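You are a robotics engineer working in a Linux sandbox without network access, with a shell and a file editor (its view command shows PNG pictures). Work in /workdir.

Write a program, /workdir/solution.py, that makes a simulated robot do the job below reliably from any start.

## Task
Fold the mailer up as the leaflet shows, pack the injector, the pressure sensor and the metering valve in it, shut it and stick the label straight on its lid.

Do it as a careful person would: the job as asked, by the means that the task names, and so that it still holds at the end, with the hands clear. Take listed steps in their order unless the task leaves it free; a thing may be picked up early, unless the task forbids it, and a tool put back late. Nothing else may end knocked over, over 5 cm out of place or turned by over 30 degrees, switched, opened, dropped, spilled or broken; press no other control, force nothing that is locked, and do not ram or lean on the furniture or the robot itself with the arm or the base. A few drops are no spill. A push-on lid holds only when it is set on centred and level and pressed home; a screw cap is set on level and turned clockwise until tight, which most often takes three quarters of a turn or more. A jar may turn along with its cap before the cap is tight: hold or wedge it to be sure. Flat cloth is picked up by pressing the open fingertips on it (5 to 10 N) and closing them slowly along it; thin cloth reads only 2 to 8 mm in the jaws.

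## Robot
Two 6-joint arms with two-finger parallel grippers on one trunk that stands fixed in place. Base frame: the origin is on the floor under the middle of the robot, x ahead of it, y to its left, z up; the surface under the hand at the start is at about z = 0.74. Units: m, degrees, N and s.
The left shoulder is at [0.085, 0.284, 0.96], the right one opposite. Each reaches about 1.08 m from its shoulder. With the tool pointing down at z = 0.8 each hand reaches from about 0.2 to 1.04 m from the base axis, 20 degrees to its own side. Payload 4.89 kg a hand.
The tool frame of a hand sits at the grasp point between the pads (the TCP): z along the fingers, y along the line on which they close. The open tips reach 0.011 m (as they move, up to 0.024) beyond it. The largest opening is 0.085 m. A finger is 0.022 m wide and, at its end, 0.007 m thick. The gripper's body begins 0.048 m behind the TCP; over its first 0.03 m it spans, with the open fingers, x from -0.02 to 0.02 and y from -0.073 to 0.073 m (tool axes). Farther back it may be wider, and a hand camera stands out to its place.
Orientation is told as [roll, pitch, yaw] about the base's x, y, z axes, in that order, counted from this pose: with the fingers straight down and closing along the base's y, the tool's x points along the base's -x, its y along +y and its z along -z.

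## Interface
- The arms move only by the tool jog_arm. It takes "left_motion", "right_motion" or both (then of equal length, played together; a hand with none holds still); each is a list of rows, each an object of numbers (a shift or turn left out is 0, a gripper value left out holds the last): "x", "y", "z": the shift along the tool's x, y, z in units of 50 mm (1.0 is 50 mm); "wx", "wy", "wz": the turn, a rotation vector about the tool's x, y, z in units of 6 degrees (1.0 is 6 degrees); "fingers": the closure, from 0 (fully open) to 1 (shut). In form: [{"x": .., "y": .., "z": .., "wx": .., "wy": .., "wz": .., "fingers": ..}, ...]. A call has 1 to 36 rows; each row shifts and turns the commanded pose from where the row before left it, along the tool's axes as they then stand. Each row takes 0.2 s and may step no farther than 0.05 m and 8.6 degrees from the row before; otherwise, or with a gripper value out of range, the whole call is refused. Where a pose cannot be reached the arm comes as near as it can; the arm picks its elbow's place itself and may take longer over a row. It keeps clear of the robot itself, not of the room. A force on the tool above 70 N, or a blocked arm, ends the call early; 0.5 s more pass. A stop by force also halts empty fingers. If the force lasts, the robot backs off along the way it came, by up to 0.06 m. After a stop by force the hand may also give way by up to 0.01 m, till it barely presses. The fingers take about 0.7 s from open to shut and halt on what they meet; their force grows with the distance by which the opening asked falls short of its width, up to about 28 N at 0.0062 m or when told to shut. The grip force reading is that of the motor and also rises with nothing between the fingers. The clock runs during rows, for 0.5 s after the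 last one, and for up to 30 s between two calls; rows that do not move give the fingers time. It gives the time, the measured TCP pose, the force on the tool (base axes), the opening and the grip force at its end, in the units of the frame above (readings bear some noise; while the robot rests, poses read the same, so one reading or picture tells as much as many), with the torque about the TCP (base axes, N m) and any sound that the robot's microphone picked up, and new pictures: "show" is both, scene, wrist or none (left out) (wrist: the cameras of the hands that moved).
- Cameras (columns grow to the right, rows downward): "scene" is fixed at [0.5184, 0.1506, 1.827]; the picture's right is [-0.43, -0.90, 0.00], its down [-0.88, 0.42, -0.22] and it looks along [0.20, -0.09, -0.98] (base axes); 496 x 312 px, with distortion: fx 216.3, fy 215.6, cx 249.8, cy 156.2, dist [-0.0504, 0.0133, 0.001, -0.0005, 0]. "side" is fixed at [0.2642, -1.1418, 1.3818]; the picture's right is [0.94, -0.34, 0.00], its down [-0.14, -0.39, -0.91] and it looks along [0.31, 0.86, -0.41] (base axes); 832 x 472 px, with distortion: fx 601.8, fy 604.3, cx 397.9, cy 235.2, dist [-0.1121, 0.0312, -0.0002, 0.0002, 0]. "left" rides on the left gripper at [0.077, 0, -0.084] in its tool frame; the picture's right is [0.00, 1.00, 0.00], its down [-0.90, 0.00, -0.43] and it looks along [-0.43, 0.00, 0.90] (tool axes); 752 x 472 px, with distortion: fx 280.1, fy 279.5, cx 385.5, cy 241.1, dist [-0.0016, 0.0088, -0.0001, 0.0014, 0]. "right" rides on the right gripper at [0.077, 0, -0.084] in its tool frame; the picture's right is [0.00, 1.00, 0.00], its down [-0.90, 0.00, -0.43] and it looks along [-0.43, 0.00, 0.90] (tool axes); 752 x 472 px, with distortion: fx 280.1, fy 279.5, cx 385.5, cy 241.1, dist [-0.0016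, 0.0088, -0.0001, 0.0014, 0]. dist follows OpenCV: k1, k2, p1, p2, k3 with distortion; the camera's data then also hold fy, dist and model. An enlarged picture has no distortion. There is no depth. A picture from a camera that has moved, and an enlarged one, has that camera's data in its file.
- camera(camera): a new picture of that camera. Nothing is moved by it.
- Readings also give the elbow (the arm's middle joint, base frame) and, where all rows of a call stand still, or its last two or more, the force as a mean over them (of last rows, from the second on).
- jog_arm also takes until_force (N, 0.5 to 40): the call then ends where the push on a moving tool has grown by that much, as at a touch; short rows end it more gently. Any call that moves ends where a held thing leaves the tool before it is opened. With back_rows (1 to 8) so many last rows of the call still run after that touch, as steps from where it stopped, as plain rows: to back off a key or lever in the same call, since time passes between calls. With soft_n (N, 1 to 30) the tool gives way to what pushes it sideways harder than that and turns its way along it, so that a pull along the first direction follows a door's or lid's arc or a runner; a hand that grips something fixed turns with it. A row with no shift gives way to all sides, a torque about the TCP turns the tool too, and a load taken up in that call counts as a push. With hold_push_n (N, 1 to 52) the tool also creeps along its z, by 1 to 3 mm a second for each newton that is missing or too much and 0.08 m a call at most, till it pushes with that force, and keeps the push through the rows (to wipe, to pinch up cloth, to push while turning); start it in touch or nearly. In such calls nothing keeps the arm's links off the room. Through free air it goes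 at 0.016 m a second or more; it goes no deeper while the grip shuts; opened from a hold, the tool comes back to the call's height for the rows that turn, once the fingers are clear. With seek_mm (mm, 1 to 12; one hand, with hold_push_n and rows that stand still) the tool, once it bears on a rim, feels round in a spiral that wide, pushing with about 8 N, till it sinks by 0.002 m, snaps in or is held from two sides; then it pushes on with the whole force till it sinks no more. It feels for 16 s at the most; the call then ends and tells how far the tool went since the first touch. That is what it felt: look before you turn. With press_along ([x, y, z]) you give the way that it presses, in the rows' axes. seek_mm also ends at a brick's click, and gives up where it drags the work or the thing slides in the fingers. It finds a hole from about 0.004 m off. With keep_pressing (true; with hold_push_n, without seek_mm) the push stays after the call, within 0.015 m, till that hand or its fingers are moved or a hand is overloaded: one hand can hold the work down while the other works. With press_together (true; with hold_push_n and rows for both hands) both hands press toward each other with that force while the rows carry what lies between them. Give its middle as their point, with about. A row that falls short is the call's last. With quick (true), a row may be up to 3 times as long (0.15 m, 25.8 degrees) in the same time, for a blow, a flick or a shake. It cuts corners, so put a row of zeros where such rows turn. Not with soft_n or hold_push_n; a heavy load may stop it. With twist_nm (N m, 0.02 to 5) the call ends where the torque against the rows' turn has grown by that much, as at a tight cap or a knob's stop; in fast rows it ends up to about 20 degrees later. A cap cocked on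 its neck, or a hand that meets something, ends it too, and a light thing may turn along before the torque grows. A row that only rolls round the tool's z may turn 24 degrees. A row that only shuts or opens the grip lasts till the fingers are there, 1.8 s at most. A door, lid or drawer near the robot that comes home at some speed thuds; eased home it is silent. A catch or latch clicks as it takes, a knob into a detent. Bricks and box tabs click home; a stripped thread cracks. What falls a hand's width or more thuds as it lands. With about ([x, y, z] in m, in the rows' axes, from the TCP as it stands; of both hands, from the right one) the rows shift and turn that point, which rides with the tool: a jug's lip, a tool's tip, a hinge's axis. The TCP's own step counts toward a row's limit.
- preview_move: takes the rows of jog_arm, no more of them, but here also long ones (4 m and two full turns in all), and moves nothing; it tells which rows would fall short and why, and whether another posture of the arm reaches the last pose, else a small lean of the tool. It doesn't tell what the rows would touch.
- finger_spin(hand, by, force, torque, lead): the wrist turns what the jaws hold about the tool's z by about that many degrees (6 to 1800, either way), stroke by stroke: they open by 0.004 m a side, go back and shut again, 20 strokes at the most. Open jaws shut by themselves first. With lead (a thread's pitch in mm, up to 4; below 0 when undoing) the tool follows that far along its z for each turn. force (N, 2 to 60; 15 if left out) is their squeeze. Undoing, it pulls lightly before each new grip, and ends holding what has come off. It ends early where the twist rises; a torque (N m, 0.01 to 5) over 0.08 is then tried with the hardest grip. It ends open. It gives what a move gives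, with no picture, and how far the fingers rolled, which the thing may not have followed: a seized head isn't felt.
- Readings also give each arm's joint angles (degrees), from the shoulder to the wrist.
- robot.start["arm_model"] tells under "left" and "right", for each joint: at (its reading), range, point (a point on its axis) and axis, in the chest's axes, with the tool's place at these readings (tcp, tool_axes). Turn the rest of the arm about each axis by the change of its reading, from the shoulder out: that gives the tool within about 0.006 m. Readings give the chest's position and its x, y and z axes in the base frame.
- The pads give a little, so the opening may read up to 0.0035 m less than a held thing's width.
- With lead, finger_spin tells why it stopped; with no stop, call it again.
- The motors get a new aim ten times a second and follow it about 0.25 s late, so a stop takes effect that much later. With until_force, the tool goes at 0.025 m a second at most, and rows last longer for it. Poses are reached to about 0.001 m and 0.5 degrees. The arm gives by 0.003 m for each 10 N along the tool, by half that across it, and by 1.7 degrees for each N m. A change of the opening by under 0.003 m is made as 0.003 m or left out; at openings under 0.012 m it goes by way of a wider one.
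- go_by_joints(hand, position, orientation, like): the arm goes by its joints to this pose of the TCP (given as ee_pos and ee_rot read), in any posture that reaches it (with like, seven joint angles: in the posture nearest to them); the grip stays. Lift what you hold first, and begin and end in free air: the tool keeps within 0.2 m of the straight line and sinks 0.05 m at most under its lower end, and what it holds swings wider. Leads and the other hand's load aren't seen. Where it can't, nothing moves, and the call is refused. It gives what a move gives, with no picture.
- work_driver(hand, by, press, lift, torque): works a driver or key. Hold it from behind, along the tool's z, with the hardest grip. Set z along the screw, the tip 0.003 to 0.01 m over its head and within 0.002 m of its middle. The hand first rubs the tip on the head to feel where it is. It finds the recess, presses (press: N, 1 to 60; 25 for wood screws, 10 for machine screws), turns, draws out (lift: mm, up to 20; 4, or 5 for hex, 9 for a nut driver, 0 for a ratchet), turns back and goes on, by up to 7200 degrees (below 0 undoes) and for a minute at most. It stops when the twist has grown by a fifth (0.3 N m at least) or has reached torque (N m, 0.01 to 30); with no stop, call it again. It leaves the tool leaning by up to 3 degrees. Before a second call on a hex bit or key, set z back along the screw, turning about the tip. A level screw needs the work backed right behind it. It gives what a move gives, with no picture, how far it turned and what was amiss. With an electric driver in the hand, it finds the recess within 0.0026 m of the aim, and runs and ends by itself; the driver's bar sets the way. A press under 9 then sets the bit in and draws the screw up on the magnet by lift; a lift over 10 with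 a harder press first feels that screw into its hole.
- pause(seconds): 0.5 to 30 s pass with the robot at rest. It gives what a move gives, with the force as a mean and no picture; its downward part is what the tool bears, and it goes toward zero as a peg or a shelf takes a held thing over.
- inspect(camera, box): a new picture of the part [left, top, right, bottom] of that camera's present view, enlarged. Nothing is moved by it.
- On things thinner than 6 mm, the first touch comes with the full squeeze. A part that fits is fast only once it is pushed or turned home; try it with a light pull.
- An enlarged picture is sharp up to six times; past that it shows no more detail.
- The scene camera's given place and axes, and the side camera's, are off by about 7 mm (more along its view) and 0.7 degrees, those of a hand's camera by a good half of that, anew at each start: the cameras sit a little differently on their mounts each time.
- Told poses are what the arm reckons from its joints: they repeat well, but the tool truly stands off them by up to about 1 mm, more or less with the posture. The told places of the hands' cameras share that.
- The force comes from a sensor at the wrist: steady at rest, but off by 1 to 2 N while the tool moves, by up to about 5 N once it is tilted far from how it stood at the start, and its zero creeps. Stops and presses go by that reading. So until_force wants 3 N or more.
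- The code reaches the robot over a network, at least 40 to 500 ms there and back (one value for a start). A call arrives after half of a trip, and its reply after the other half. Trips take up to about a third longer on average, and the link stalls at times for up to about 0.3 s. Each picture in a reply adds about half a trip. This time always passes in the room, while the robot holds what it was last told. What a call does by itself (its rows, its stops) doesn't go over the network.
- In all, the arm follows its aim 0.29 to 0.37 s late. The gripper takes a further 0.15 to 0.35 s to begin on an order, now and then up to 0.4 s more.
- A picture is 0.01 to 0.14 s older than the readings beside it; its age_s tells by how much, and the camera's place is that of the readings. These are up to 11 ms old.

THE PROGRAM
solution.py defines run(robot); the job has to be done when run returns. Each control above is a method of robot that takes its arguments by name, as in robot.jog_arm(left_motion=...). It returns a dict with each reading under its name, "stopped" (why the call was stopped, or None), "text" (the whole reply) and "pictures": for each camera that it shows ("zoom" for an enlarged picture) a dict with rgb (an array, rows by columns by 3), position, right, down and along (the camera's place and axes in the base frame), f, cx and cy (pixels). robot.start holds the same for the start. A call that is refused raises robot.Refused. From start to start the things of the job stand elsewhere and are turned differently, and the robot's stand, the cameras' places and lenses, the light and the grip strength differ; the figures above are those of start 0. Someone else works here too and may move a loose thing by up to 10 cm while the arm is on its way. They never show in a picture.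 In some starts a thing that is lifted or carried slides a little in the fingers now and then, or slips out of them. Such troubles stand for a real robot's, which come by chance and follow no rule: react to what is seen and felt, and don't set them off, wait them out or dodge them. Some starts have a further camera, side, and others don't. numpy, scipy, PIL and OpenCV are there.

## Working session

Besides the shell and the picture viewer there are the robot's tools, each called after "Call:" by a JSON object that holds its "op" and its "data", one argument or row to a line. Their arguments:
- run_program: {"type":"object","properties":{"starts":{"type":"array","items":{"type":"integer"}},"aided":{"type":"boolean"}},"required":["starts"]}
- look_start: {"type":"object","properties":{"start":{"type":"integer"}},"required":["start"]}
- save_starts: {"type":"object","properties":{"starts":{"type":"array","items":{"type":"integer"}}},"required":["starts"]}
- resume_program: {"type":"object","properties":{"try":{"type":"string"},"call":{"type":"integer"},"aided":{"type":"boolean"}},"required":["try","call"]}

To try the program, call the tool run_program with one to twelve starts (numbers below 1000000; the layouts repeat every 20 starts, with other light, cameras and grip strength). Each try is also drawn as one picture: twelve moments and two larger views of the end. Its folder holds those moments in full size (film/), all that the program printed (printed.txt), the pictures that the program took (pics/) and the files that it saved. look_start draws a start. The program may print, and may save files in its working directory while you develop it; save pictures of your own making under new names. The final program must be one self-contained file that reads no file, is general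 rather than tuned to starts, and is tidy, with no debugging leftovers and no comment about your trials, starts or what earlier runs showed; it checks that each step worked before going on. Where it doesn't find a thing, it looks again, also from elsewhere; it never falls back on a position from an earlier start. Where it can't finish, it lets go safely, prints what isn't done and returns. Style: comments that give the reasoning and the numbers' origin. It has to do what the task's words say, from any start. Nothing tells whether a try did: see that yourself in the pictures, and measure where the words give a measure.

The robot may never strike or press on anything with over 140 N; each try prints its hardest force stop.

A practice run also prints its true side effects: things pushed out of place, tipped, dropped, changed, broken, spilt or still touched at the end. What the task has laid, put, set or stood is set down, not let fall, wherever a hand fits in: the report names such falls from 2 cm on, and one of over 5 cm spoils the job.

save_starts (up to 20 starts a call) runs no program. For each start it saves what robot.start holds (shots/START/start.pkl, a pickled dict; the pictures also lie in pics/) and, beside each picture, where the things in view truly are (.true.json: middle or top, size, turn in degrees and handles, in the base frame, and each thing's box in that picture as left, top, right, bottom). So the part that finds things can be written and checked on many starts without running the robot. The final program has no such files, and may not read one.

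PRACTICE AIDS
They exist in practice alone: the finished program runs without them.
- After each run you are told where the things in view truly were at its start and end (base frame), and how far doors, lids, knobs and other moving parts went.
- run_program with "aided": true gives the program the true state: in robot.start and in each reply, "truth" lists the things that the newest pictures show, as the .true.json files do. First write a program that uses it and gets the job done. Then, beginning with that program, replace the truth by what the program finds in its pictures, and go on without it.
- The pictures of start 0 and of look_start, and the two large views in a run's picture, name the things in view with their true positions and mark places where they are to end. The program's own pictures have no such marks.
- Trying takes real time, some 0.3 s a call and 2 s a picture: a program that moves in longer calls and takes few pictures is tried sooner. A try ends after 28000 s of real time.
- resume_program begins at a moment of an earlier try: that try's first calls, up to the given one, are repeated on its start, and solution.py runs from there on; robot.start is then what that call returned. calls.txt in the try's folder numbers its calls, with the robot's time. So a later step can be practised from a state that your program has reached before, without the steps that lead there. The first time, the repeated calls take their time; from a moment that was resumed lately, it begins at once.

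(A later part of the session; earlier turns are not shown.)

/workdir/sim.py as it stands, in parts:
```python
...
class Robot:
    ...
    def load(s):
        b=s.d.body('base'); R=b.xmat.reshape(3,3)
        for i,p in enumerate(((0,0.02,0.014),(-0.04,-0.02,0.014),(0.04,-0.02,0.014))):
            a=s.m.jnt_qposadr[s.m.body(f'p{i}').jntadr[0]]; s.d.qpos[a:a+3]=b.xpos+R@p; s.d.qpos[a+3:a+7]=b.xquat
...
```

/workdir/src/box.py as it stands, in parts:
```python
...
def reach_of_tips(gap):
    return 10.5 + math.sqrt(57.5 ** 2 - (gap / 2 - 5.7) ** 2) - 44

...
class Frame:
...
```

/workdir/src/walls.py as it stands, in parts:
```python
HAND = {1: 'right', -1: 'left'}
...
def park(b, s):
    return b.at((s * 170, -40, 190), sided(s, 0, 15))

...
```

```bash
cd /workdir && cat sim.py
```

```text
"""My own rough model of the blank and two floating grippers, with the robot's call interface."""
import sys, math, time, pickle, numpy as np, mujoco, cv2
from scipy.spatial.transform import Rotation as Rot
import kin
T=2.9; SPRING=0.12; PADMU=0.9
def mirror(p): return [(-a,b) for a,b in p]
EAR=[(100.2,52.3),(141,52.3),(144.5,56),(144.5,83.5),(119,99.5),(100.2,100.5)]
WING=[(91.5,102.5),(103,104),(112,110),(122,121),(135.5,142),(135.5,171),(91.5,187)]
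PAN={ # name: parent, pivot(u,v), axis, polygon, crease length
 'front wall':('base',(0,-49.2),(-1,0),[(-100.2,-49.2),(100.2,-49.2),(100.2,-101.8),(-100.2,-101.8)],200),
 'back wall':('base',(0,49.2),(1,0),[(-100.2,49.2),(100.2,49.2),(100.2,101.8),(-100.2,101.8)],200),
 'lid':('back wall',(0,101.8),(1,0),[(-91.5,101.8),(91.5,101.8),(91.5,196),(-91.5,196)],183),
 'tuck flap':('lid',(0,196),(1,0),[(-87,196),(87,196),(87,222),(81,236),(66,242),(-66,242),(-81,236),(-87,222)],174)}
for s,n in ((1,'right'),(-1,'left')):
    m=(lambda p:p) if s>0 else mirror
    PAN[n+' front ear']=('front wall',(s*100.2,-75),(0,-s),m([(a,-b) for a,b in EAR]),48)
    PAN[n+' back ear']=('back wall',(s*100.2,75),(0,-s),m(EAR),48)
    PAN[n+' lid wing']=('lid',(s*91.5,145),(0,-s),m(WING),85)
    PAN[n+' outer wall']=('base',(s*103.6,0),(0,-s),m([(103.6,-46),(125,-50.7),(156.7,-50.7),(156.7,50.7),(125,50.7),(103.6,46)]),99)
    PAN[n+' wall top']=(n+' outer wall',(s*156.7,0),(0,-s),m([(156.7,-46.7),(163.3,-46.7),(163.3,46.7),(156.7,46.7)]),140)
    PAN[n+' inner wall']=(n+' wall top',(s*163.3,0),(0,-s),m([(163.3,-46.5),(214.3,-43.5),(214.3,43.5),(163.3,46.5)]),140)
BASE=[(-103.6,-49.2),(103.6,-49.2),(103.6,49.2),(-103.6,49.2)]
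def f(a): return ' '.join(f'{x:.6g}' for x in np.ravel(a))
def ext(g): 
    y=37-(85.4-g*1000)/2; return (10.5+math.sqrt(57.5**2-y*y)-44)/1000
def build(edge,o,yaw,mu,parts):
    assets=[]
    def body(n):
        if n=='base': piv=(0,0); poly=BASE; head=f'<body name="base" pos="{o[0]} {o[1]} {0.74+T/2000}" euler="0 0 {yaw}"><joint type="free" name="base" armature="0.0002" damping="0.0005"/>'
        else:
            par,piv,ax,poly,L=PAN[n]; pp=(0,0) if par=='base' else PAN[par][1]
            head=f'<body name="{n}" pos="{(piv[0]-pp[0])/1000} {(piv[1]-pp[1])/1000} 0"><joint name="{n}" axis="{ax[0]} {ax[1]} 0" range="-90 180" solreflimit="0.004 1" stiffness="{1.1*L/200}" damping="{0.012*L/200}" armature="{4e-5}" frictionloss="{0.028*L/200}" solreffriction="0.003 1" solimpfriction="0.99 0.999 0.001"/>'
        assets.append(f'<mesh name="{n}" vertex="{f([[(a-piv[0])/1000,(b-piv[1])/1000,z*T/2000] for a,b in poly for z in (-1,1)])}"/>')
        G='density="165" friction="0.39" rgba="0.75 0.58 0.36 1"'
        if n=='base':
            geo=''.join(f'<geom name="base{i}" type="box" pos="{(a+b)/2000} {(c+d)/2000} 0" size="{(b-a)/2000} {(d-c)/2000} {T/2000}" {G}/>' for i,(a,b,c,d) in enumerate([(-95.1,95.1,-49.2,49.2),(99.1,103.6,-49.2,49.2),(-103.6,-99.1,-49.2,49.2)]))
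        else: geo=f'<geom name="{n}" type="mesh" mesh="{n}" {G}/>'
        if 'inner' in n: geo+=f'<geom name="{n} tab" type="box" pos="{0.0524 if "right" in n else -0.0524} 0 0" size="0.0015 0.008 {T/2000}" {G}/>'
        return head+geo+''.join(body(k) for k,v in PAN.items() if v[0]==n)+'</body>'
    box=body('base'); hands=''; eq=''; act=''
    for h,c in (('left','0.3 0.35 0.6 1'),('right','0.6 0.3 0.3 1')):
        G=f'friction="{mu}" priority="1" contype="{2 if h=="left" else 4}" conaffinity="{5 if h=="left" else 3}" rgba="{c}" mass="0"'
        hands+=f'<body name="{h}_m" mocap="true"/><body name="{h}" gravcomp="1"><freejoint name="{h}"/><inertial pos="0 0 0" mass="2" diaginertia="0.02 0.02 0.02"/>'
        hands+=f'<geom name="{h} palm" type="box" size="0.013 0.03 0.025" pos="0 0 -0.076" {G}/><geom name="{h} base" type="cylinder" size="0.0385 0.024" pos="0 0 -0.124" {G}/><geom name="{h} wrist" type="cylinder" size="0.042 0.065" pos="0 0 -0.212" {G}/>'
        hands+=f'<geom name="{h} camera" type="box" size="0.013 0.013 0.013" pos="0.079 0 -0.095" euler="0 -25 0" {G}/><geom name="{h} stalk" type="box" size="0.02 0.005 0.005" pos="0.052 0 -0.11" euler="0 -30 0" {G}/><geom name="{h} extra" type="box" size="0.012 0.018 0.018" pos="-0.043 0 -0.102" {G}/>'
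        for s in (1,-1):
            def prism(n,pts,w):
                assets.append(f'<mesh name="{h}{n}{s}" vertex="{f([[x/1000*(0.7 if n=="knuckle" and z>20 else 1),y/1000,z/1000] for x in (-w,w) for y,z in pts])}"/>'); return f'<geom name="{h} {n}{s}" type="mesh" mesh="{h}{n}{s}" {G}/>'
            def bar(a,b,r): return [(c[0]+r*math.cos(t),c[1]+r*math.sin(t)) for c in (a,b) for t in np.arange(8)*math.pi/4+0.2]
            I='<inertial pos="0 0 0" mass="0.015" diaginertia="3e-6 3e-6 3e-6"/>'; L='solimplimit="0.95 0.99 0.001" solreflimit="0.005 1" axis="1 0 0"'
            hands+=f'<body pos="0 0 -0.139" euler="0 0 {0 if s>0 else 180}">'
            hands+=f'<body gravcomp="1" name="{h}dr{s}" pos="0 0.0306 0.0549">{I}<joint name="{h}d{s}" range="0 45.84" armature="0.005" damping="0.1" {L}/>'+prism('driver',bar((0,0),(31.5,-4.1),6.5),11)
            hands+=f'<body gravcomp="1" name="{h}co{s}" pos="0 0.0315 -0.0041">{I}<joint name="{h}c{s}" range="-90 0" armature="0.001" {L}/>'+prism('coupler',bar((0,0),(6.1,47.6),5.5),11)+'</body></body>'
            hands+=f'<body gravcomp="1" pos="0 0.0132 0.0609">{I}<joint range="-17 45.84" armature="0.001" stiffness="{SPRING}" springref="150" damping="0.00125" {L}/>'+prism('knuckle',bar((0,0),(37,44),5.5),19.5)
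            hands+=f'<body gravcomp="1" name="{h}fo{s}" pos="0 0.055 0.0375">{I}<joint range="-50 50" armature="0.001" pos="0 -0.018 0.0065" {L}/>'+prism('follower',[(-19,45),(-15,45),(-12.5,39),(4.5,7),(5.5,1),(-0.5,-2),(-23.5,5),(-23.5,13)],7.5)
            hands+=f'<geom name="{h} pad{s}" type="box" size="0.011 0.0034 0.01875" pos="0 -0.0221 0.03227" {G.replace(str(mu),str(PADMU),1).replace('contype="2" conaffinity="5"','contype="10" conaffinity="13"').replace('contype="4" conaffinity="3"','contype="20" conaffinity="19"')}/><site name="{h}tip{s}" pos="0 -0.0255 0.032"/></body></body></body>'
            eq+=f'<connect anchor="0 0 0" body1="{h}fo{s}" body2="{h}co{s}" solimp="0.95 0.99 0.001" solref="0.005 1"/>'
            act+=f'<position name="{h}{s}" joint="{h}d{s}" kp="50" kv="1" forcerange="-2.5 2.5"/>'
        hands+='</body>'
        eq+=f'<joint joint1="{h}d1" joint2="{h}d-1" solimp="0.95 0.99 0.001" solref="0.005 1"/>'
    eq+=''.join(f'<connect name="{n}tab" body1="{n} inner wall" body2="base" anchor="{s*0.0531} 0 0" active="false" solref="0.004 1"/>' for s,n in ((1,'right'),(-1,'left')))
    loose=''.join(f'<body name="p{i}" pos="0.3 {0.3*i} -1"><freejoint/><geom type="box" size="{f(sz)}" mass="{ms}" friction="0.5" rgba="0.2 0.2 0.2 1"/></body>' for i,(sz,ms) in enumerate(parts))
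    return f'''<mujoco><option timestep="0.001" integrator="implicitfast" cone="elliptic" impratio="10"><flag midphase="disable" multiccd="enable"/></option>
<default><geom solref="0.004 1" solimp="0.95 0.99 0.001"/></default><asset>{''.join(assets)}</asset>
<worldbody><geom name="table" type="box" size="0.35 0.6 0.015" pos="{edge+0.35} 0 0.725" friction="0.39" rgba="0.75 0.77 0.75 1"/><geom type="plane" size="3 3 1" pos="0 0 -1.05" group="4"/>{box}{hands}{loose}</worldbody><equality>{eq}</equality><actuator>{act}</actuator></mujoco>'''
def _drive():
    from scipy.optimize import brentq
    R=lambda a,p:np.array([p[0]*math.cos(a)-p[1]*math.sin(a),p[0]*math.sin(a)+p[1]*math.cos(a)]); out=[]
    for a in np.linspace(0,0.8,30):
        C=np.array([30.6,54.9])+R(a,(37.6,43.5)); P=lambda b:np.array([13.2,60.9])+R(b,(37,44))
        b=brentq(lambda b:np.linalg.norm(P(b)-C)-math.hypot(18,6.5),a-0.15,a+0.15); out.append((-2*(P(b)[0]-7.5)/1000,a))
    return np.array(out).T
DRIVE=_drive()
class Refused(Exception): pass
class Robot:
    Refused=Refused
    def __init__(s,edge=0.55,o=(0.57,0),yaw=-90,keep=0.55,mu=0.45,noise=0.0,seed=0,quiet=False):
        s.m=m=mujoco.MjModel.from_xml_string(build(edge,o,yaw,mu,[((0.072,0.011,0.011),0.25),((0.03,0.011,0.011),0.08),((0.033,0.011,0.011),0.12)])); s.d=d=mujoco.MjData(m)
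        s.keep=keep; s.edge=edge; s.rng=np.random.default_rng(seed); s.noise=noise; s.quiet=quiet
        s.names=list(PAN); s.j=np.array([m.joint(n).id for n in s.names]); s.qa=m.jnt_qposadr[s.j]; s.len=np.array([PAN[n][4] for n in s.names])/200
        s.hi=np.zeros(len(s.j)); s.lo=np.zeros(len(s.j))
        s.H=('left','right'); s.cmd={'left':[np.array([0.6,0.3,1.0]),kin.DOWN.copy()],'right':[np.array([0.6,-0.25,1.0]),kin.DOWN.copy()]}
        s.aim={h:[s.cmd[h][0].copy(),s.cmd[h][1].copy()] for h in s.H}; s.bias={h:s.rng.normal(0,noise*0.7,3) for h in s.H}; s.err={h:np.zeros(3) for h in s.H}
        s.want={h:0.0854 for h in s.H}; s.gaim={h:0.0854 for h in s.H}; s.keepp={}; s.q={h:None for h in s.H}; s.sounds=[]; s.hits={}; s.frames=[]
        s.b={h:m.body(h).id for h in s.H}; s.ja={h:(m.joint(h).qposadr[0],m.joint(h).dofadr[0]) for h in s.H}
        s.lastgap={h:-1 for h in s.H}
        for h in s.H:
            a,b=s.ja[h]; d.qpos[a:a+3]=s.cmd[h][0]; d.qpos[a+3:a+7]=Rot.from_matrix(s.cmd[h][1]).as_quat(scalar_first=True)
            m.dof_damping[b:b+3]=260; m.dof_damping[b+3:b+6]=1.6
        s.F={h:np.zeros(3) for h in s.H}
        mujoco.mj_forward(m,d); s.tick(20); s.start=s.reply(None)
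    def opening(s,h): return float((s.d.site(h+'tip1').xpos-s.d.site(h+'tip-1').xpos)@s.d.xmat[s.b[h]].reshape(3,3)[:,1])
    def tick(s,n):
        m,d=s.m,s.d
        for _ in range(n):
            q=np.degrees(d.qpos[s.qa]); s.hi=np.maximum(s.hi,q); s.lo=np.minimum(s.lo,q)
            rest=s.keep*(np.maximum(s.hi-8.4,0)+np.minimum(s.lo+8.4,0)); w=np.maximum(np.maximum(s.hi,-s.lo),8.4)
            kk=np.maximum(0.2,0.135/np.radians(w-s.keep*(w-8.4))); m.jnt_stiffness[s.j]=s.len*kk; m.qpos_spring[s.qa]=np.radians(rest)-np.clip(rest/10,-1,1)*0.028/kk
            for i,h in enumerate(s.H):
                s.gaim[h]+=np.clip(s.want[h]-s.gaim[h],-0.0006,0.0006); d.ctrl[2*i:2*i+2]=0.86 if s.gaim[h]<1e-4 else np.interp(-s.gaim[h],*DRIVE)
                b=s.b[h]; R=d.xmat[b].reshape(3,3); e=s.aim[h][0]+s.bias[h]+s.err[h]-d.xpos[b]; E=s.aim[h][1]@R.T
                d.xfrc_applied[b,:3]=5000*e-2200*R[:,2]*(e@R[:,2]); d.xfrc_applied[b,3:]=17*np.array([E[2,1]-E[1,2],E[0,2]-E[2,0],E[1,0]-E[0,1]])
            mujoco.mj_step(m,d,5)
            for h in s.H: s.F[h]=0.9*s.F[h]+0.1*(260*d.qvel[s.ja[h][1]:s.ja[h][1]+3]-d.xfrc_applied[s.b[h],:3])
        for n,k in (('right',1),('left',-1)):
            e=m.equality(n+'tab').id
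            if not d.eq_active[e] and d.qpos[m.joint(n+' inner wall').qposadr[0]]>1:
                a=d.body(n+' inner wall'); b=d.body('base'); p=b.xmat.reshape(3,3).T@(a.xpos+a.xmat.reshape(3,3)@[k*0.0531,0,0]-b.xpos)
                if np.linalg.norm(p-[k*0.097,0,0])<0.0009: m.eq_data[e,3:6]=[k*0.097,0,0]; d.eq_active[e]=1; s.sounds.append('click')
        F={h:np.zeros(3) for h in s.H}; c6=np.zeros(6)
        for i in range(d.ncon):
            c=d.contact[i]; r=[m.body_rootid[m.geom_bodyid[g]] for g in c.geom]
            for h in s.H:
                if s.b[h] in r:
                    mujoco.mj_contactForce(m,d,i,c6); fw=c.frame.reshape(3,3).T@c6[:3]; F[h]+=fw if r[1]==s.b[h] else -fw
                    k=r.index(s.b[h]); a,b=m.geom(c.geom[k]).name,m.geom(c.geom[1-k]).name
                    if c6[0]>0.15: key=(a.rstrip('-1'),b); s.hits[key]=max(s.hits.get(key,0),c6[0])
    def pose(s,h): return s.d.xpos[s.b[h]]-s.bias[h], s.d.xmat[s.b[h]].reshape(3,3).copy()
    def truth(s):
        b=s.d.body('base'); R=b.xmat.reshape(3,3)
        out=[dict(name='mailer',centre=np.round(b.xpos,4).tolist(),yaw=round(math.degrees(math.atan2(R[1,0],R[0,0])),1),tilt=round(math.degrees(math.acos(min(1,R[2,2])))))]
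        out+=[dict(name='mailer '+n,now=round(math.degrees(s.d.qpos[a]),1),pivot=s.d.body(n).xpos.tolist(),axis=s.d.xaxis[j].tolist()) for n,a,j in zip(s.names,s.qa,s.j)]
        return out
    def reply(s,stopped):
        r=dict(stopped=stopped,clock=round(s.d.time,1),text=('sound: '+', '.join(s.sounds)) if s.sounds else 'clock',truth=s.truth(),pictures={}); s.sounds=[]
        for h in s.H:
            p,R=s.pose(h); r[h+'_ee_pos']=np.round(p,4).tolist(); r[h+'_ee_rot']=np.round(kin.to_rpy(R),1).tolist()
            r[h+'_contact_force']=np.round(s.F[h],1).tolist(); r[h+'_finger_gap']=round(s.opening(h),4); r[h+'_ft_torque']=[0,0,0]
        return r
    def reach(s,h):
        q,e=kin.ik(h,*s.cmd[h],s.q[h],25); s.q[h]=q
        if (e>2e-3 or q[2]<12) and not s.quiet: print(f'   !! {h} reach e={e:.3f} q={np.round(q)} at {np.round(s.cmd[h][0],3)}')
    def jog_arm(s,left_motion=None,right_motion=None,until_force=None,hold_push_n=None,press_along=None,keep_pressing=False,show=None,**kw):
        rows={h:r for h,r in zip(s.H,(left_motion,right_motion)) if r}; n=len(next(iter(rows.values()))); assert n<=36 and not kw,kw
        F0={h:s.F[h].copy() for h in s.H}; stopped=None
        for h in rows: s.keepp.pop(h,None)
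        def creep(h,N,ax):
            a=s.cmd[h][1]@ax; dd=a*np.clip((N+s.F[h]@a)*0.0015,-0.03,0.03)*0.05; s.cmd[h][0]=s.cmd[h][0]+dd; s.aim[h][0]=s.aim[h][0]+dd
        ax=np.array(press_along if press_along is not None else [0,0,1.0]); ax=ax/np.linalg.norm(ax)
        for i in range(n+1):
            st={}; k=4
            for h in rows:
                w=rows[h][i] if i<n else {}
                dp=np.array([w.get(a,0) for a in 'xyz'])*0.05; rv=np.array([w.get('w'+a,0) for a in 'xyz'])*6
                assert np.linalg.norm(dp)<=0.0501 and (np.linalg.norm(rv)<=8.6 or (abs(rv[2])<=24 and np.hypot(*rv[:2])<1e-6)),(dp,rv)
                st[h]=(s.cmd[h][1]@dp,np.radians(rv))
                if np.linalg.norm(dp)>1e-4: s.err[h]=0.6*s.err[h]+0.8*s.rng.normal(0,s.noise*0.5,3)
                if 'fingers' in w:
                    s.want[h]=0.0854*(1-w['fingers'])
                    if not dp.any() and not rv.any(): k=max(k,int(abs(s.want[h]-s.gaim[h])/0.006)+5)
                if until_force: k=max(k,math.ceil(np.linalg.norm(dp)/0.025/0.05))
            if i==n: k=10
            for j in range(k):
                for h,(dp,rv) in st.items():
                    dR=Rot.from_rotvec(rv/k/2).as_matrix() if rv.any() else None
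                    st[h]=(dp,rv); s.cmd[h][0]=s.cmd[h][0]+dp/k
                    if dR is not None: s.cmd[h][1]=s.cmd[h][1]@dR@dR
                    if hold_push_n: creep(h,hold_push_n,ax)
                for h,(N,a) in s.keepp.items(): creep(h,N,a)
                for h in s.H: s.aim[h]=[s.cmd[h][0].copy(),s.cmd[h][1].copy()]
                s.tick(10)
                for h in s.H:
                    if np.linalg.norm(s.F[h])>70: stopped=f'stopped in row {i+1} ({h} hand): the force on the tool passed its limit'
                    if until_force and h in rows and i<n and np.linalg.norm(s.F[h]-F0[h])>until_force: stopped=f'stopped in row {i+1} ({h} hand): the force on the tool changed by as much as was asked'
                if stopped: break
            if stopped:
                for h in rows: s.cmd[h]=list(s.pose(h)); s.cmd[h][0]=s.cmd[h][0]-s.err[h]; s.aim[h]=[s.cmd[h][0].copy(),s.cmd[h][1].copy()]
                s.tick(100); break
            if i%6==5 or i==n-1:
                for h in rows: s.reach(h)
        if keep_pressing and not stopped:
            for h in rows: s.keepp[h]=(hold_push_n,ax)
        return s.reply(stopped)
    def pause(s,seconds): s.tick(int(seconds*200)); return s.reply(None)
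    def camera(s,camera): return s.reply(None)
    def inspect(s,camera,box): return s.reply(None)
    def preset(s,angles):
        for i,n in enumerate(s.names):
            for k,(top,now) in angles.items():
                if n.endswith(k): s.hi[i]=top; s.d.qpos[s.qa[i]]=math.radians(now)
        mujoco.mj_forward(s.m,s.d); s.tick(60); s.start=s.reply(None)
    def load(s):
        b=s.d.body('base'); R=b.xmat.reshape(3,3)
        for i,p in enumerate(((0,0.02,0.014),(-0.04,-0.02,0.014),(0.04,-0.02,0.014))):
            a=s.m.jnt_qposadr[s.m.body(f'p{i}').jntadr[0]]; s.d.qpos[a:a+3]=b.xpos+R@p; s.d.qpos[a+3:a+7]=b.xquat
    def contacts(s):
        sh=lambda n:''.join(w[0] for w in n.split()) if ' ' in n else n
        if s.hits and not s.quiet: print('      ',', '.join(f'{a[0].upper()}{a.split()[1]}>{sh(b)} {v:.1f}' for (a,b),v in s.hits.items()))
        s.hits={}
    def view(s,az,el,at=None,span=0.5,W=420,Hh=300):
        m,d=s.m,s.d; b=d.body('base'); c=b.xpos+[0.02,0,0.05] if at is None else b.xpos+b.xmat.reshape(3,3)@np.array(at)/1000
        a,e=math.radians(az),math.radians(el); fw=np.array([math.cos(a)*math.cos(e),math.sin(a)*math.cos(e),-math.sin(e)]); rt=np.array([math.sin(a),-math.cos(a),0]); dn=np.cross(fw,rt)
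        x,y=np.meshgrid((np.arange(W)-W/2)/W*span,(np.arange(Hh)-Hh/2)/W*span); v=(fw*1.2+x[...,None]*rt+y[...,None]*dn).reshape(-1,3); v/=np.linalg.norm(v,axis=1)[:,None]
        m.bvh_aabb[:,3:]=np.maximum(m.bvh_aabb[:,3:],0.4); n=len(v); gid=np.zeros(n,np.int32); dist=np.zeros(n); nor=np.zeros(n*3)
        mujoco.mj_multiRay(m,d,c-fw*1.2,v.ravel(),np.array([1,1,1,0,0,0],np.uint8),1,-1,gid,dist,nor,n,10)
        L=np.array([-0.4,0.3,0.85]); sh=0.55+0.45*(nor.reshape(-1,3)@L)
        im=np.where(gid[:,None]>=0,m.geom_rgba[gid,:3]*sh[:,None].clip(0.2,1)*1.15,1).reshape(Hh,W,3); g=gid.reshape(Hh,W)
        im[1:][g[1:]!=g[:-1]]*=0.5; im[:,1:][g[:,1:]!=g[:,:-1]]*=0.5
        return (im.clip(0,1)[...,::-1]*255).astype(np.uint8).copy()
    def shot(s,tag,az=30,el=25,**kw):
        if s.quiet: return
        im=s.view(az,el,**kw); cv2.putText(im,tag,(4,14),0,0.5,(0,0,200),1); s.frames.append(im)
    def film(s,path='v/sim.png'):
        fr=s.frames[-12:]
        if not fr: return
        while len(fr)%3: fr.append(fr[0]*0)
        cv2.imwrite(path,np.vstack([np.hstack(fr[i:i+3]) for i in range(0,len(fr),3)]))
    def save(s,name):
        st={k:v for k,v in s.__dict__.items() if k not in('frames','start')}; pickle.dump(st,open(f'/tmp/st_{name}.pkl','wb'))
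    def restore(s,name):
        q=s.quiet; s.__dict__.update(pickle.load(open(f'/tmp/st_{name}.pkl','rb'))); s.quiet=q; s.start=s.reply(None)
if __name__=='__main__':
    ns={'SIM':1}; exec(open('solution.py').read(),ns); r=Robot(**eval('dict('+(sys.argv[2] if len(sys.argv)>2 else '')+')')); t=time.time()
    if len(sys.argv)>1 and sys.argv[1]!='-': r.restore(sys.argv[1])
    try: ns['run'](r)
    finally: r.film(); print(f'sim {r.d.time:.0f} s in {time.time()-t:.0f} s')
```

```bash
cd /workdir && cat dev.py kin.py reach.py sheet.py src/r3.py src/r4.py src/r5.py src/r6.py src/r7.py; cat shots/14/pics/*scene*.true.json | head -c 3000
```

```text
import json, numpy as np, cv2, math
def load(path):
    d=json.load(open(path.replace('.png','.json')))
    for k in ('position','right','down','along'): d[k]=np.array(d[k],float)
    d['rgb']=cv2.imread(path)[:,:,::-1].copy()
    return d
def project(c,P):
    P=np.asarray(P,float)-c['position']
    z=P@c['along']; x=P@c['right']/z; y=P@c['down']/z
    if c.get('dist') is not None:
        k1,k2,p1,p2,k3=c['dist']; r2=x*x+y*y; k=1+k1*r2+k2*r2*r2+k3*r2**3
        x,y=x*k+2*p1*x*y+p2*(r2+2*x*x), y*k+p1*(r2+2*y*y)+2*p2*x*y
    return np.stack([c['f']*x+c['cx'], c.get('fy',c['f'])*y+c['cy']],-1)
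def ortho(c,o,yaw,u0,u1,v0,v1,res,z):
    a=math.radians(yaw); U=np.array([math.cos(a),math.sin(a),0]); Vv=np.array([-math.sin(a),math.cos(a),0])
    u=np.arange(u0,u1,res); v=np.arange(v1,v0,-res)
    P=np.array([o[0],o[1],z])+u[None,:,None]*U+v[:,None,None]*Vv
    m=project(c,P).astype(np.float32)
    return cv2.remap(c['rgb'],m[...,0],m[...,1],cv2.INTER_LINEAR)
import pickle, numpy as np, math
from scipy.spatial.transform import Rotation as Rot
exec(open('/workdir/src/lib.py').read())
M=pickle.load(open('/workdir/shots/0/start.pkl','rb'))['arm_model']
IDX=[0,1,3,4,5,6]
def rm(a,t):
    K=np.array([[0,-a[2],a[1]],[a[2],0,-a[0]],[-a[1],a[0],0]]); return np.eye(3)+math.sin(t)*K+(1-math.cos(t))*K@K
def fk(h,q):
    m=M[h]; R=np.eye(3); t=np.zeros(3); pts=[];ax=[]
    for i,a in zip(IDX,q):
        w=np.array(m['axis'][i]); w/=np.linalg.norm(w); p=np.array(m['point'][i])
        pts.append(R@p+t+[0,0,0.96]); ax.append(R@w)
        Ri=rm(w,math.radians(a-m['at'][i])); t=R@(p-Ri@p)+t; R=R@Ri
    return R@np.array(m['tcp'])+t+[0,0,0.96], R@np.array(m['tool_axes']).T, np.array(pts), np.array(ax)
def ik(h,p,R,q=None,it=60):
    m=M[h]; q=np.array([m['at'][i] for i in IDX]) if q is None else np.array(q,float)
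    lo,hi=np.array([m['range'][i] for i in IDX]).T
    for _ in range(it):
        p0,R0,pts,ax=fk(h,q)
        e=np.r_[p-p0,0.3*Rot.from_matrix(R@R0.T).as_rotvec()]
        if np.linalg.norm(e)<2e-4: break
        J=np.vstack([np.cross(ax,p0-pts).T,0.3*ax.T])
        d=np.degrees(np.linalg.solve(J.T@J+1e-4*np.eye(6),J.T@e)); d*=min(1,12/np.abs(d).max())
        q=np.clip(q+d,lo,hi)
    return q,np.linalg.norm(e)
if __name__=='__main__':
    print(ik('right',V(0.7606,-0.0498,0.9821),from_rpy(0.2,21,0.1)))
    print(fk('right',[13.5,5.1,97.5,102.7,90,13.5])[2])
    for name,R in [('down',DOWN)]+[(f'pitch{p}',from_rpy(0,p,0)) for p in (60,45,30,15,-30,-60,-85)]+[(f'roll{r}',from_rpy(r,0,0)) for r in (30,60,85,-30,-60)]:
        print(name, np.round(R[:,2],2))
        for y in (-0.25,0,0.2):
            s=''
            for x in np.arange(0.5,0.96,0.05):
                q,e=ik('right',V(x,y,0.77),R); s+=f'{q[2]:5.0f}' if e<1e-3 else '    -'
            print('   y',y,s)
import numpy as np, kin
from scipy.spatial.transform import Rotation as Rot
ns={}; exec(open('src/lib.py').read()+open('src/box.py').read()+open('src/walls.py').read()+open('src/roll.py').read()+open('src/lid.py').read(),ns); globals().update(ns)
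def go(h,p,R,n=12):
    p0=np.array([0.6,0.25 if h=='left' else -0.25,1.0]); q=None; rv=Rot.from_matrix(kin.DOWN.T@R).as_rotvec(); worst=0
    for k in np.linspace(0,1,n):
        q,e=kin.ik(h,p0+(p-p0)*k,kin.DOWN@Rot.from_rotvec(rv*k).as_matrix(),q,40); worst=max(worst,e)
    return np.round(q).astype(int).tolist(),round(worst,3)
if __name__=='__main__':
  for x in (0.56,0.67,0.72):
    b=Frame((x,0.0),-90)
    for s in (-1,1):
      for lid,lean,spin in ((-12,55,90),(0,55,90),(-12,45,90),(-25,45,90),(0,55,-90)):
        p,R,_=b.at((s*70,60,105),rot('x',lid)@sided(s,0,lean,spin)); print(x,HAND[s],lid,lean,spin,go(HAND[s],p,R))
      p,R,_=b.at((s*25,70,135),rot('x',105)@sided(s,0,20,90)); print(x,HAND[s],'tuck',go(HAND[s],p,R))
import sys,glob,cv2,numpy as np
d=sys.argv[1]; pat=sys.argv[2] if len(sys.argv)>2 else 'zoom'; sc=float(sys.argv[3]) if len(sys.argv)>3 else 0.7; n=int(sys.argv[4]) if len(sys.argv)>4 else 2
f=sorted(x for x in glob.glob(f'runs/{d}*/pics/*{pat}*.png'))
if len(sys.argv)>5: f=eval('f['+sys.argv[5]+']')
ims=[]
for x in f:
    im=cv2.resize(cv2.imread(x),(int(752*sc),int(472*sc)),interpolation=cv2.INTER_AREA); cv2.putText(im,x.split('/')[-1][:-4],(4,14),0,0.5,(0,0,255),1); ims.append(im)
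while len(ims)%n: ims.append(ims[0]*0)
cv2.imwrite('v/sheet.png',np.vstack([np.hstack(ims[i:i+n]) for i in range(0,len(ims),n)])); print(len(f))

def run(robot):
    if 'SIM' in globals(): robot.preset({'front wall': (136, 54), 'back wall': (136, 59), 'ear': (172, 88)})
    g = Rig(robot)
    g.note(robot.camera(camera='scene'))
    b = truth_frame(g)
    if 'SIM' in globals(): hold(g, b, -1, 100)
    raise_flap(g, truth_frame(g), 1, EDGE)
    unhold(g, b, -1); dbg(g, 'free', pic=0)
    hold(g, truth_frame(g), 1, 35)
    raise_flap(g, truth_frame(g), -1, EDGE)
    slide(g, 1, V(0.06, 0, 0))
    unhold(g, truth_frame(g), 1); dbg(g, 'slid', pic=0)
    brace(g, truth_frame(g), -1)
    roll(g, truth_frame(g), 1)
    save(g, 'pinch')
EDGE = 0.603
def run(robot):
    if 'SIM' in globals(): robot.preset({'front wall': (130, 54), 'back wall': (146, 66), 'ear': (172, 88), 'outer wall': (104, 50)})
    g = Rig(robot)
    g.note(robot.camera(camera='scene'))
    brace(g, truth_frame(g), -1)
    roll_over(g, truth_frame(g), 1)
    press(g, 'left', 44, keep_pressing=True); dbg(g, 'firm', pic=0)
    latch(g, truth_frame(g), 1)
    press_top(g, truth_frame(g), 1)
    unbrace(g, truth_frame(g), -1)
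    pin(g, truth_frame(g), 1)
    roll_over(g, truth_frame(g), -1)
    latch(g, truth_frame(g), -1)
    press_top(g, truth_frame(g), -1)
    unhold(g, truth_frame(g), 1)
    dbg(g, 'end', pic=2)
def zoom_at(g, cam, P, span, pic=None):
    c = pic or g.robot.camera(camera=cam)['pictures'][cam]
    p = V(*P) - V(*c['position']); z = p @ c['along']
    x, y, w = c['f'] * (p @ c['right']) / z + c['cx'], c['f'] * (p @ c['down']) / z + c['cy'], span / z * c['f'] / 2
    g.robot.inspect(camera=cam, box=[int(x - w), int(y - w * 0.63), int(x + w), int(y + w * 0.63)])
def look_pose(P, height, yaw=0, tilt=0):
    R = rot('z', yaw) @ rot('y', tilt) @ DOWN
    along = R @ V(-0.43, 0, 0.90)
    cam = V(*P) - along * height
    return cam - R @ V(0.077, 0, -0.084), R
def run(robot):
    g = Rig(robot)
    g.note(robot.camera(camera='scene'))
    T = g.truth
    for n in ('injector', 'pressure sensor', 'metering valve'):
        P = T[n].get('middle') or T[n]['centre']
        p, R = look_pose(P, 0.22, 0, 20)
        g.move(left=[(p + V(0, 0, 0.05), R, 0), (p, R, 0)])
        zoom_at(g, 'left', P, 0.2)
    P = T['label'].get('middle') or T['label']['centre']
    p, R = look_pose(P, 0.24, 0, 20)
    g.move(right=[(p + V(0, 0, 0.05), R, 0), (p, R, 0)])
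    zoom_at(g, 'right', P, 0.25)
    p, R = look_pose(P, 0.26, -24, -40)
    g.move(right=[(p + V(0, 0, 0.05), R, 0), (p, R, 0)])
    zoom_at(g, 'right', P, 0.25)
    zoom_at(g, 'side', P, 0.25)
    P = (0.662, -0.033, 0.78)
    p, R = look_pose(P, 0.30, 0, -5)
    g.move(left=[(V(0.7, 0.25, 1.0), R, 0), (p, R, 0)])
    zoom_at(g, 'left', P, 0.36)
def run(robot):
    if 'SIM' in globals(): robot.preset({'front wall':(130,90),'back wall':(146,90),'ear':(172,90),'outer wall':(104,90),'wall top':(97,90),'inner wall':(110,90), 'wing':(172,92)})
    g = Rig(robot)
    g.note(robot.camera(camera='scene'))
    if 'SIM' in globals(): pin(g, truth_frame(g), -1)
    tuck(g, truth_frame(g), 1)
    g.move(right=[park(truth_frame(g), 1)])
    unhold(g, truth_frame(g), -1)
    dbg(g, 'end', pic=2)
    save(g, 'lid')
    if 'SIM' in globals(): return
    g.note(robot.camera(camera='scene'))
    for n in PARTS:
        pack(g, truth_frame(g), n, g.truth[n]['centre'], g.truth[n]['yaw'])
def run(robot):
    if 'SIM' in globals(): robot.load()
    g = Rig(robot)
    g.note(robot.camera(camera='scene'))
    steady(g, truth_frame(g), -1)
    shut(g, truth_frame(g), 1)
    press_lid(g, truth_frame(g), 1)
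    unhold(g, truth_frame(g), -1)
    g.robot.pause(seconds=3)
    g.move(left=[()], show='both'); dbg(g, 'end', pic=2)
{"time_s": 0.0, "things": [{"name": "mailer", "centre": [0.715, -0.007, 0.741], "size": [0.206, 0.098, 0.003], "yaw": -85.0, "tilt": 0, "foot_top_z": [0.74, 0.743], "box": [238, 134, 284, 187]}, {"name": "injector", "centre": [0.649, 0.325, 0.75], "size": [0.15, 0.037, 0.025], "yaw": -84.0, "tilt": 12, "foot_top_z": [0.731, 0.768], "box": [201, 88, 221, 117]}, {"name": "mailer inside", "top": [0.719, -0.007, 0.743], "size": [0.162, 0.071], "yaw": -85.0}, {"name": "pressure sensor", "centre": [0.802, 0.307, 0.752], "size": [0.062, 0.023, 0.026], "yaw": -74.0, "tilt": 8, "foot_top_z": [0.735, 0.77], "box": [240, 83, 251, 97]}, {"name": "metering valve", "centre": [0.89, 0.216, 0.751], "size": [0.07, 0.042, 0.022], "yaw": -115.0, "tilt": 0, "foot_top_z": [0.74, 0.762], "box": [267, 90, 277, 106]}, {"name": "label", "centre": [0.722, -0.403, 0.816], "size": [0.09, 0.06, 0.0], "yaw": -114.0, "tilt": 0, "foot_top_z": [0.815, 0.816], "box": [305, 236, 324, 263]}, {"name": "mailer right front ear", "centre": [0.651, -0.134, 0.741], "handles": [[0.656, -0.149, 0.741]], "moves": "turns", "axis": [-1.0, -0.08, 0.0], "pivot": [0.647, -0.113, 0.741], "now": -0.0, "shut_open": [90.0, 0.0], "box": [253, 187, 268, 201]}, {"name": "mailer right inner wall", "centre": [0.73, -0.195, 0.741], "handles": [[0.731, -0.214, 0.741]], "moves": "turns", "axis": [-1.0, -0.08, 0.0], "pivot": [0.728, -0.17, 0.741], "now": 0.0, "shut_open": [90.0, 0.0], "box": [273, 188, 299, 206]}, {"name": "mailer right wall top", "centre": [0.728, -0.167, 0.741], "moves": "turns", "axis": [-1.0, -0.08, 0.0], "pivot": [0.727, -0.163, 0.741], "now": 0.0, "shut_open": [90.0, 0.0], "box": [273, 186, 292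, 200]}, {"name": "mailer right outer wall", "centre": [0.725, -0.137, 0.741], "moves": "turns", "axis": [-1.0, -0.08, 0.0], "pivot": [0.723, -0.11, 0.741], "now": -0.0, "shut_open": [90.0, 0.0], "box": [264, 176, 292, 199]}, {"name": "mailer front wall", "centre": [0.64, -0.013, 0.741], "moves": "turns", "axis": [-0.08, 1.0, 0.0], "pivot": [0.666, -0.011, 0.741], "now": 0.0, "shut_open": [90.0, 0.0], "box": [227, 147, 264, 193]}, {"name": "mailer right back ear", "centre": [0.798, -0.122, 0.741], "handles": [[0.796, -0.138, 0.741]], "moves": "turns", "axis": [-1.0, -0.08, 0.0], "pivot": [0.799, -0.101, 0.741], "now": 0.0, "shut_open": [90.0, 0.0], "box": [285, 168, 297, 182]}, {"name": "label feeder", "centre": [0.77, -0.424, 0.777], "size": [0.12, 0.118, 0.075], "yaw": -114.0, "tilt": 0, "foot_top_z": [0.74, 0.815], "box": [309, 230, 347, 266]}, {"name": "mailer left inner wall", "centre": [0.7, 0.181, 0.741], "handles": [[0.698, 0.199, 0.741]], "moves": "turns", "axis": [1.0, 0.08, 0.0], "pivot": [0.702, 0.155, 0.741], "now": 0.0, "shut_open": [90.0, 0.0], "box": [225, 114, 249, 134]}, {"name": "mailer left wall top", "centre": [0.702, 0.152, 0.741], "moves": "turns", "axis": [1.0, 0.08, 0.0], "pivot": [0.702, 0.149, 0.741], "now": -0.0, "shut_open": [90.0, 0.0], "box": [231, 123, 250, 135]}, 
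```

View /workdir/v/layouts.png

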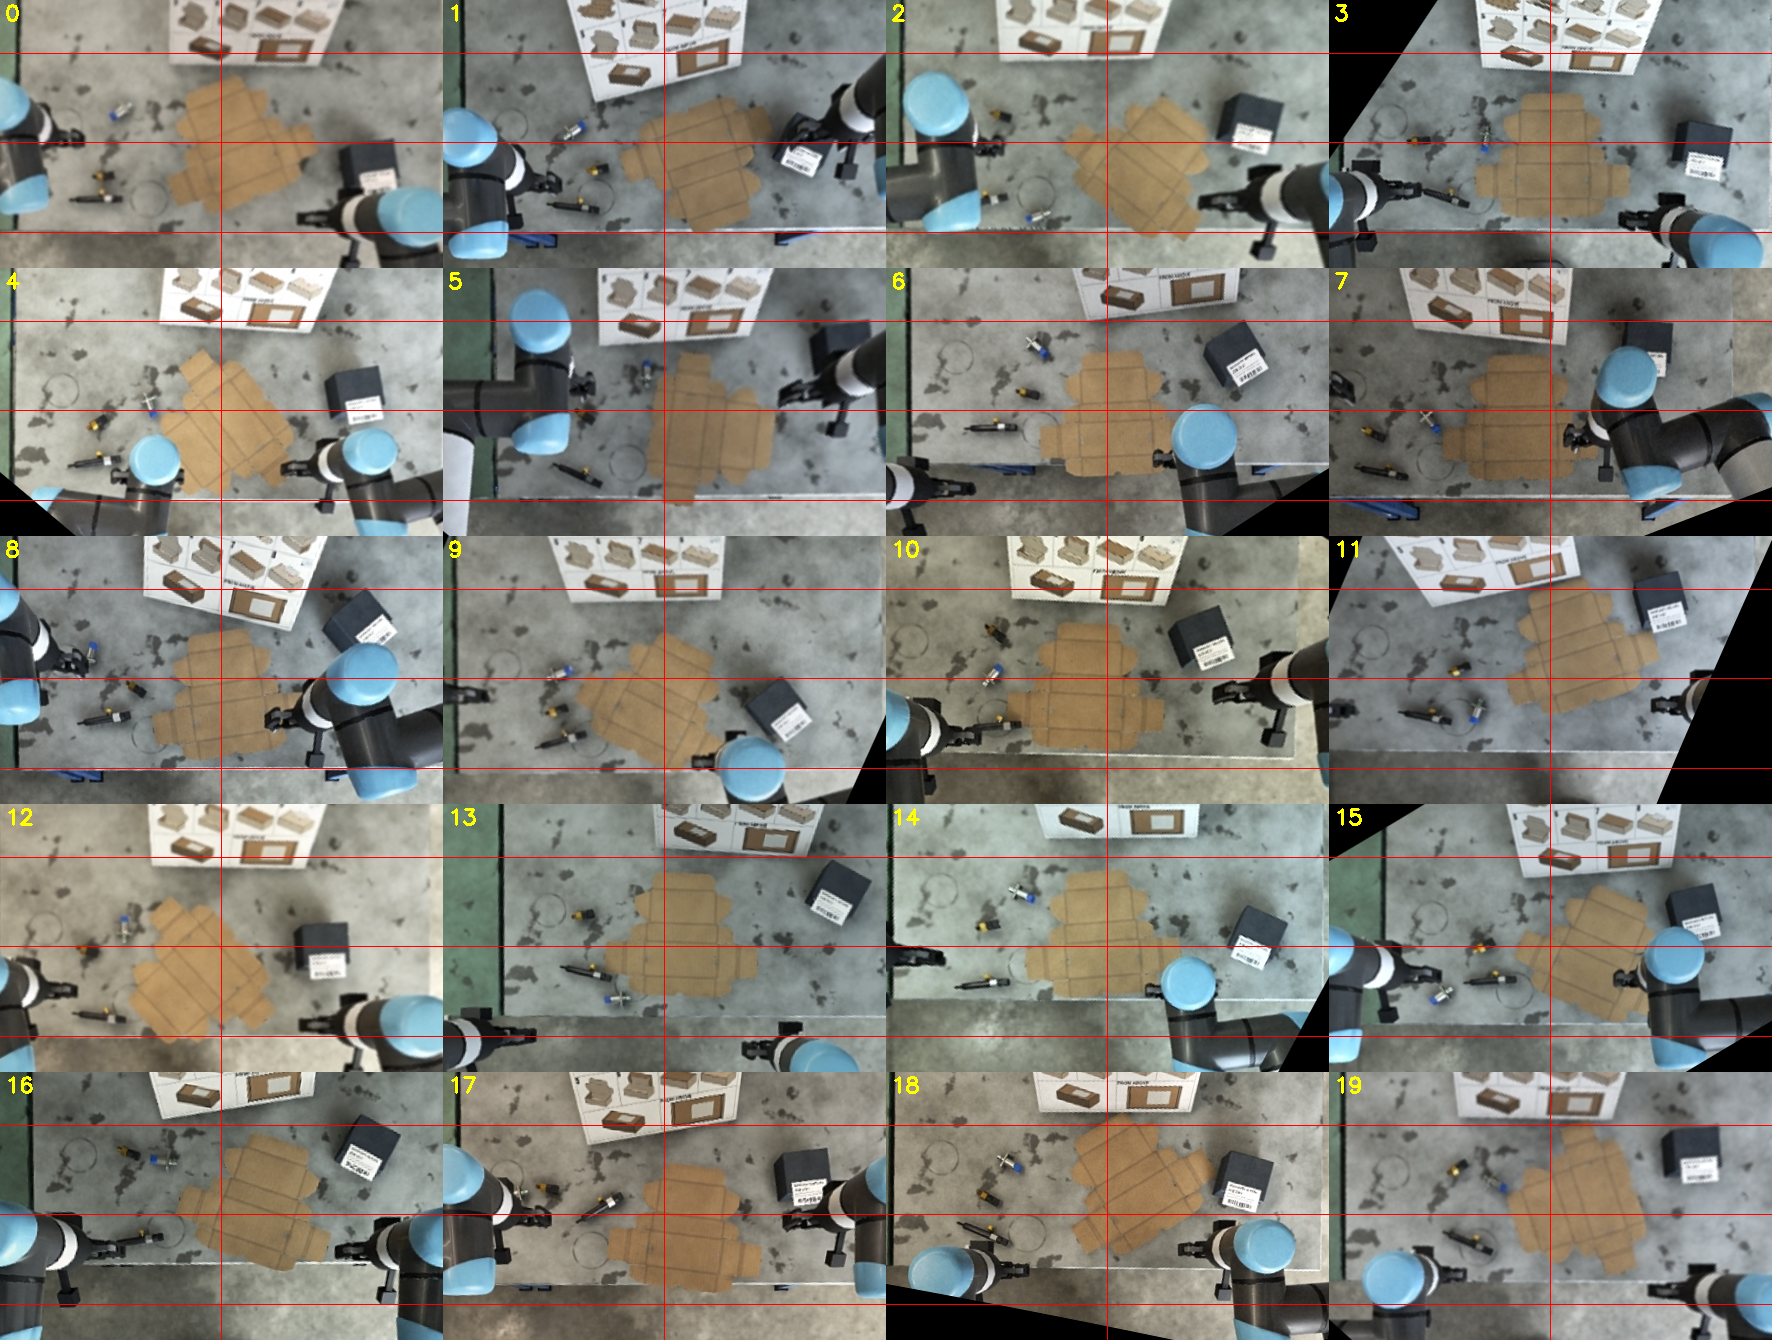

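```bash
cd /workdir && cat > swept.py <<'EOF'
import numpy as np, cv2, math, json, glob
from scipy.spatial.transform import Rotation as Rot
ns={}; exec(''.join(open('src/'+f+'.py').read() for f in ('lib','box','walls','roll','lid')),ns); globals().update(ns)
def handpts(gap):
    P=[]
    def box(c,h):
        for x in (-1,0,1):
            for y in (-1,0,1):
                for z in (-1,1): P.append(np.array(c)+np.array(h)*(x,y,z))
    t=reach_of_tips(gap)
    for s in (1,-1):
        box((0,s*(gap/2+3.4),t-18),(11,3.4,18)); box((0,s*(gap/2+25),t-47),(8,7,5)); box((0,s*64,-65),(19,8,20))
    for z in range(-101,-290,-20):
        for a in np.arange(0,6.28,0.5): P.append(np.array((42*math.cos(a),42*math.sin(a),z)))
    box((79,0,-95),(16,14,16)); box((-43,0,-102),(12,18,18))
    return np.array(P)
class G:
    def __init__(s,b):
        s.b=b; s.cmd={'left':park(b,-1)[:2],'right':park(b,1)[:2]}; s.g={'left':0,'right':0}; s.pts={}; s.tag=''
    def pose(s,h): return s.cmd[h]
    def sync(s,h): pass
    def force(s,h): return np.zeros(3)
    def move(s,left=None,right=None,**kw):
        for h,path in (('left',left),('right',right)):
            for w in path or []:
                w=tuple(w)+(None,)*3; p0,R0=s.cmd[h]; p1=p0 if w[0] is None else w[0]; R1=R0 if w[1] is None else w[1]
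                if w[2] is not None: s.g[h]=85*(1-w[2])
                rv=Rot.from_matrix(R0.T@R1).as_rotvec(); H=handpts(s.g[h])
                for k in np.linspace(0,1,8):
                    R=R0@Rot.from_rotvec(rv*k).as_matrix(); Q=((p0+(p1-p0)*k+H@R.T/1000)-s.b.o)@s.b.B*1000
                    s.pts.setdefault(s.tag,[]).append(Q)
                s.cmd[h]=(p1,R1)
ns['dbg']=lambda *a,**k:None
b=Frame((0.615,0),-90); g=G(b)
def do(tag,f,*a):
    g.tag=tag; f(g,b,*a)
    for s in (1,-1): g.cmd[HAND[s]]=park(b,s)[:2]
do('back',back_wall,-15); do('front',front_wall)
for s in (1,-1): do(f'ears{s}',ears,s); do(f'flap{s}',raise_flap,s,0.6); do(f'roll{s}',roll_over,s); do(f'wing{s}',wing,s)
do('tuck',tuck,1); do('shut',shut,1); do('steady',steady,-1)
im=np.full((600,1000,3),255,np.uint8)
for t,p in g.pts.items():
    p=np.vstack(p); o=t
    for z,c in ((85,(255,150,0)),(36,(0,0,255))):
        q=p[p[:,2]<z]
        if len(q): o+=f' | z<{z}: u {q[:,0].min():.0f}..{q[:,0].max():.0f} v {q[:,1].min():.0f}..{q[:,1].max():.0f}'
    print(o)
allp=np.vstack([np.vstack(p) for p in g.pts.values()])
for z,c in ((85,(255,150,0)),(36,(0,0,255))):
    for q in allp[allp[:,2]<z]: cv2.circle(im,(int(500+q[0]),int(330-q[1])),1,c,-1)
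for k in range(-500,501,100): cv2.line(im,(500+k,0),(500+k,600),(0,160,0),1); cv2.line(im,(0,330-k),(1000,330-k),(0,160,0),1)
cv2.imwrite('v/swept.png',im)
EOF
python3 swept.py; python3 - <<'EOF'
import json,glob
for s in range(20):
    T={}
    for f in glob.glob(f'/workdir/shots/{s}/pics/*.true.json'):
        for t in json.load(open(f))['things']: T[t['name']]=t
    print(s,' '.join(f"{n[:3]}({T[n]['centre'][0]:.2f},{T[n]['centre'][1]:.2f},{T[n]['yaw']:.0f})" for n in ('mailer','label feeder','injector','pressure sensor','metering valve') if n in T), [n for n in T if not n.startswith('mailer') and n not in ('label','label feeder','injector','pressure sensor','metering valve')])
EOF
```

```text
back | z<85: u -304..81 v -294..231 | z<36: u -273..52 v -217..231
front | z<85: u -134..140 v -360..29 | z<36: u -109..116 v -300..29
ears1 | z<85: u 37..300 v -217..154 | z<36: u 62..270 v -97..113
flap1 | z<85: u 118..309 v -347..19 | z<36: u 119..264 v -273..-21
roll1 | z<85: u 46..335 v -88..23 | z<36: u 199..230 v -9..6
wing1 | z<85: u 198..299 v -50..62
ears-1 | z<85: u -300..-37 v -217..154 | z<36: u -270..-62 v -97..113
flap-1 | z<85: u -309..-118 v -347..19 | z<36: u -264..-119 v -273..-21
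roll-1 | z<85: u -383..-46 v -88..23 | z<36: u -230..-199 v -9..6
wing-1 | z<85: u -299..-198 v -50..62
tuck | z<85: u 31..132 v -185..63
shut | z<85: u -16..23 v -133..-10
steady | z<85: u -127..-94 v -7..7
0 mai(0.70,-0.06,-68) lab(0.69,-0.40,-81) inj(0.60,0.35,-89) pre(0.66,0.33,-83) met(0.84,0.28,125) []
1 mai(0.74,-0.08,108) lab(0.72,-0.36,-114) inj(0.57,0.27,-98) pre(0.67,0.20,-80) met(0.78,0.26,-55) []
2 mai(0.63,-0.06,-127) inj(0.58,0.36,-78) pre(0.81,0.30,-105) met(0.54,0.20,110) []
3 mai(0.64,-0.01,-90) inj(0.60,0.29,-108) pre(0.75,0.36,-87) met(0.75,0.17,171) []
4 mai(0.73,-0.05,39) inj(0.61,0.35,-82) pre(0.71,0.34,-57) met(0.76,0.20,-158) []
5 mai(0.69,-0.06,173) inj(0.57,0.24,-115) pre(0.73,0.22,-123) met(0.84,0.05,0) []
6 mai(0.67,-0.01,-87) inj(0.71,0.34,-89) pre(0.80,0.24,-102) met(0.93,0.21,-131) []
7 mai(0.65,0.07,-89) inj(0.57,0.45,-101) pre(0.67,0.47,-114) met(0.70,0.32,-140) []
8 mai(0.64,-0.02,-82) inj(0.64,0.33,-81) pre(0.72,0.24,-123) met(0.81,0.37,-17) []
9 mai(0.64,0.04,-117) lab(0.67,-0.31,-52) inj(0.60,0.28,-75) pre(0.68,0.29,-73) met(0.78,0.28,-69) []
10 mai(0.67,0.06,-91) lab(0.86,-0.24,-67) inj(0.63,0.31,-85) pre(0.88,0.31,-126) met(0.76,0.32,-41) []
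11 mai(0.79,-0.09,-72) lab(0.96,-0.30,-75) inj(0.65,0.34,-101) pre(0.78,0.25,-69) met(0.66,0.20,161) []
12 mai(0.70,0.03,43) lab(0.74,-0.26,-87) inj(0.56,0.34,-97) pre(0.74,0.37,-105) met(0.80,0.27,0) []
13 mai(0.71,-0.03,-92) inj(0.68,0.23,-104) pre(0.84,0.24,-78) met(0.60,0.14,95) []
14 mai(0.71,-0.01,-85) lab(0.77,-0.42,-114) inj(0.65,0.33,-84) pre(0.80,0.31,-74) met(0.89,0.22,-115) []
15 mai(0.69,-0.11,-113) inj(0.68,0.17,-86) pre(0.77,0.19,-61) met(0.63,0.31,126) []
16 mai(0.71,-0.09,-109) inj(0.67,0.23,-82) pre(0.90,0.25,-110) met(0.88,0.16,82) []
17 mai(0.64,-0.06,-97) lab(0.84,-0.37,-83) inj(0.77,0.18,-59) pre(0.82,0.33,-98) met(0.80,0.41,101) []
18 mai(0.79,-0.12,-58) lab(0.84,-0.38,-105) inj(0.70,0.32,-112) pre(0.79,0.31,-119) met(0.89,0.25,-120) []
19 mai(0.78,-0.13,18) inj(0.67,0.23,-113) pre(0.86,0.26,-58) met(0.82,0.16,-120) []
```

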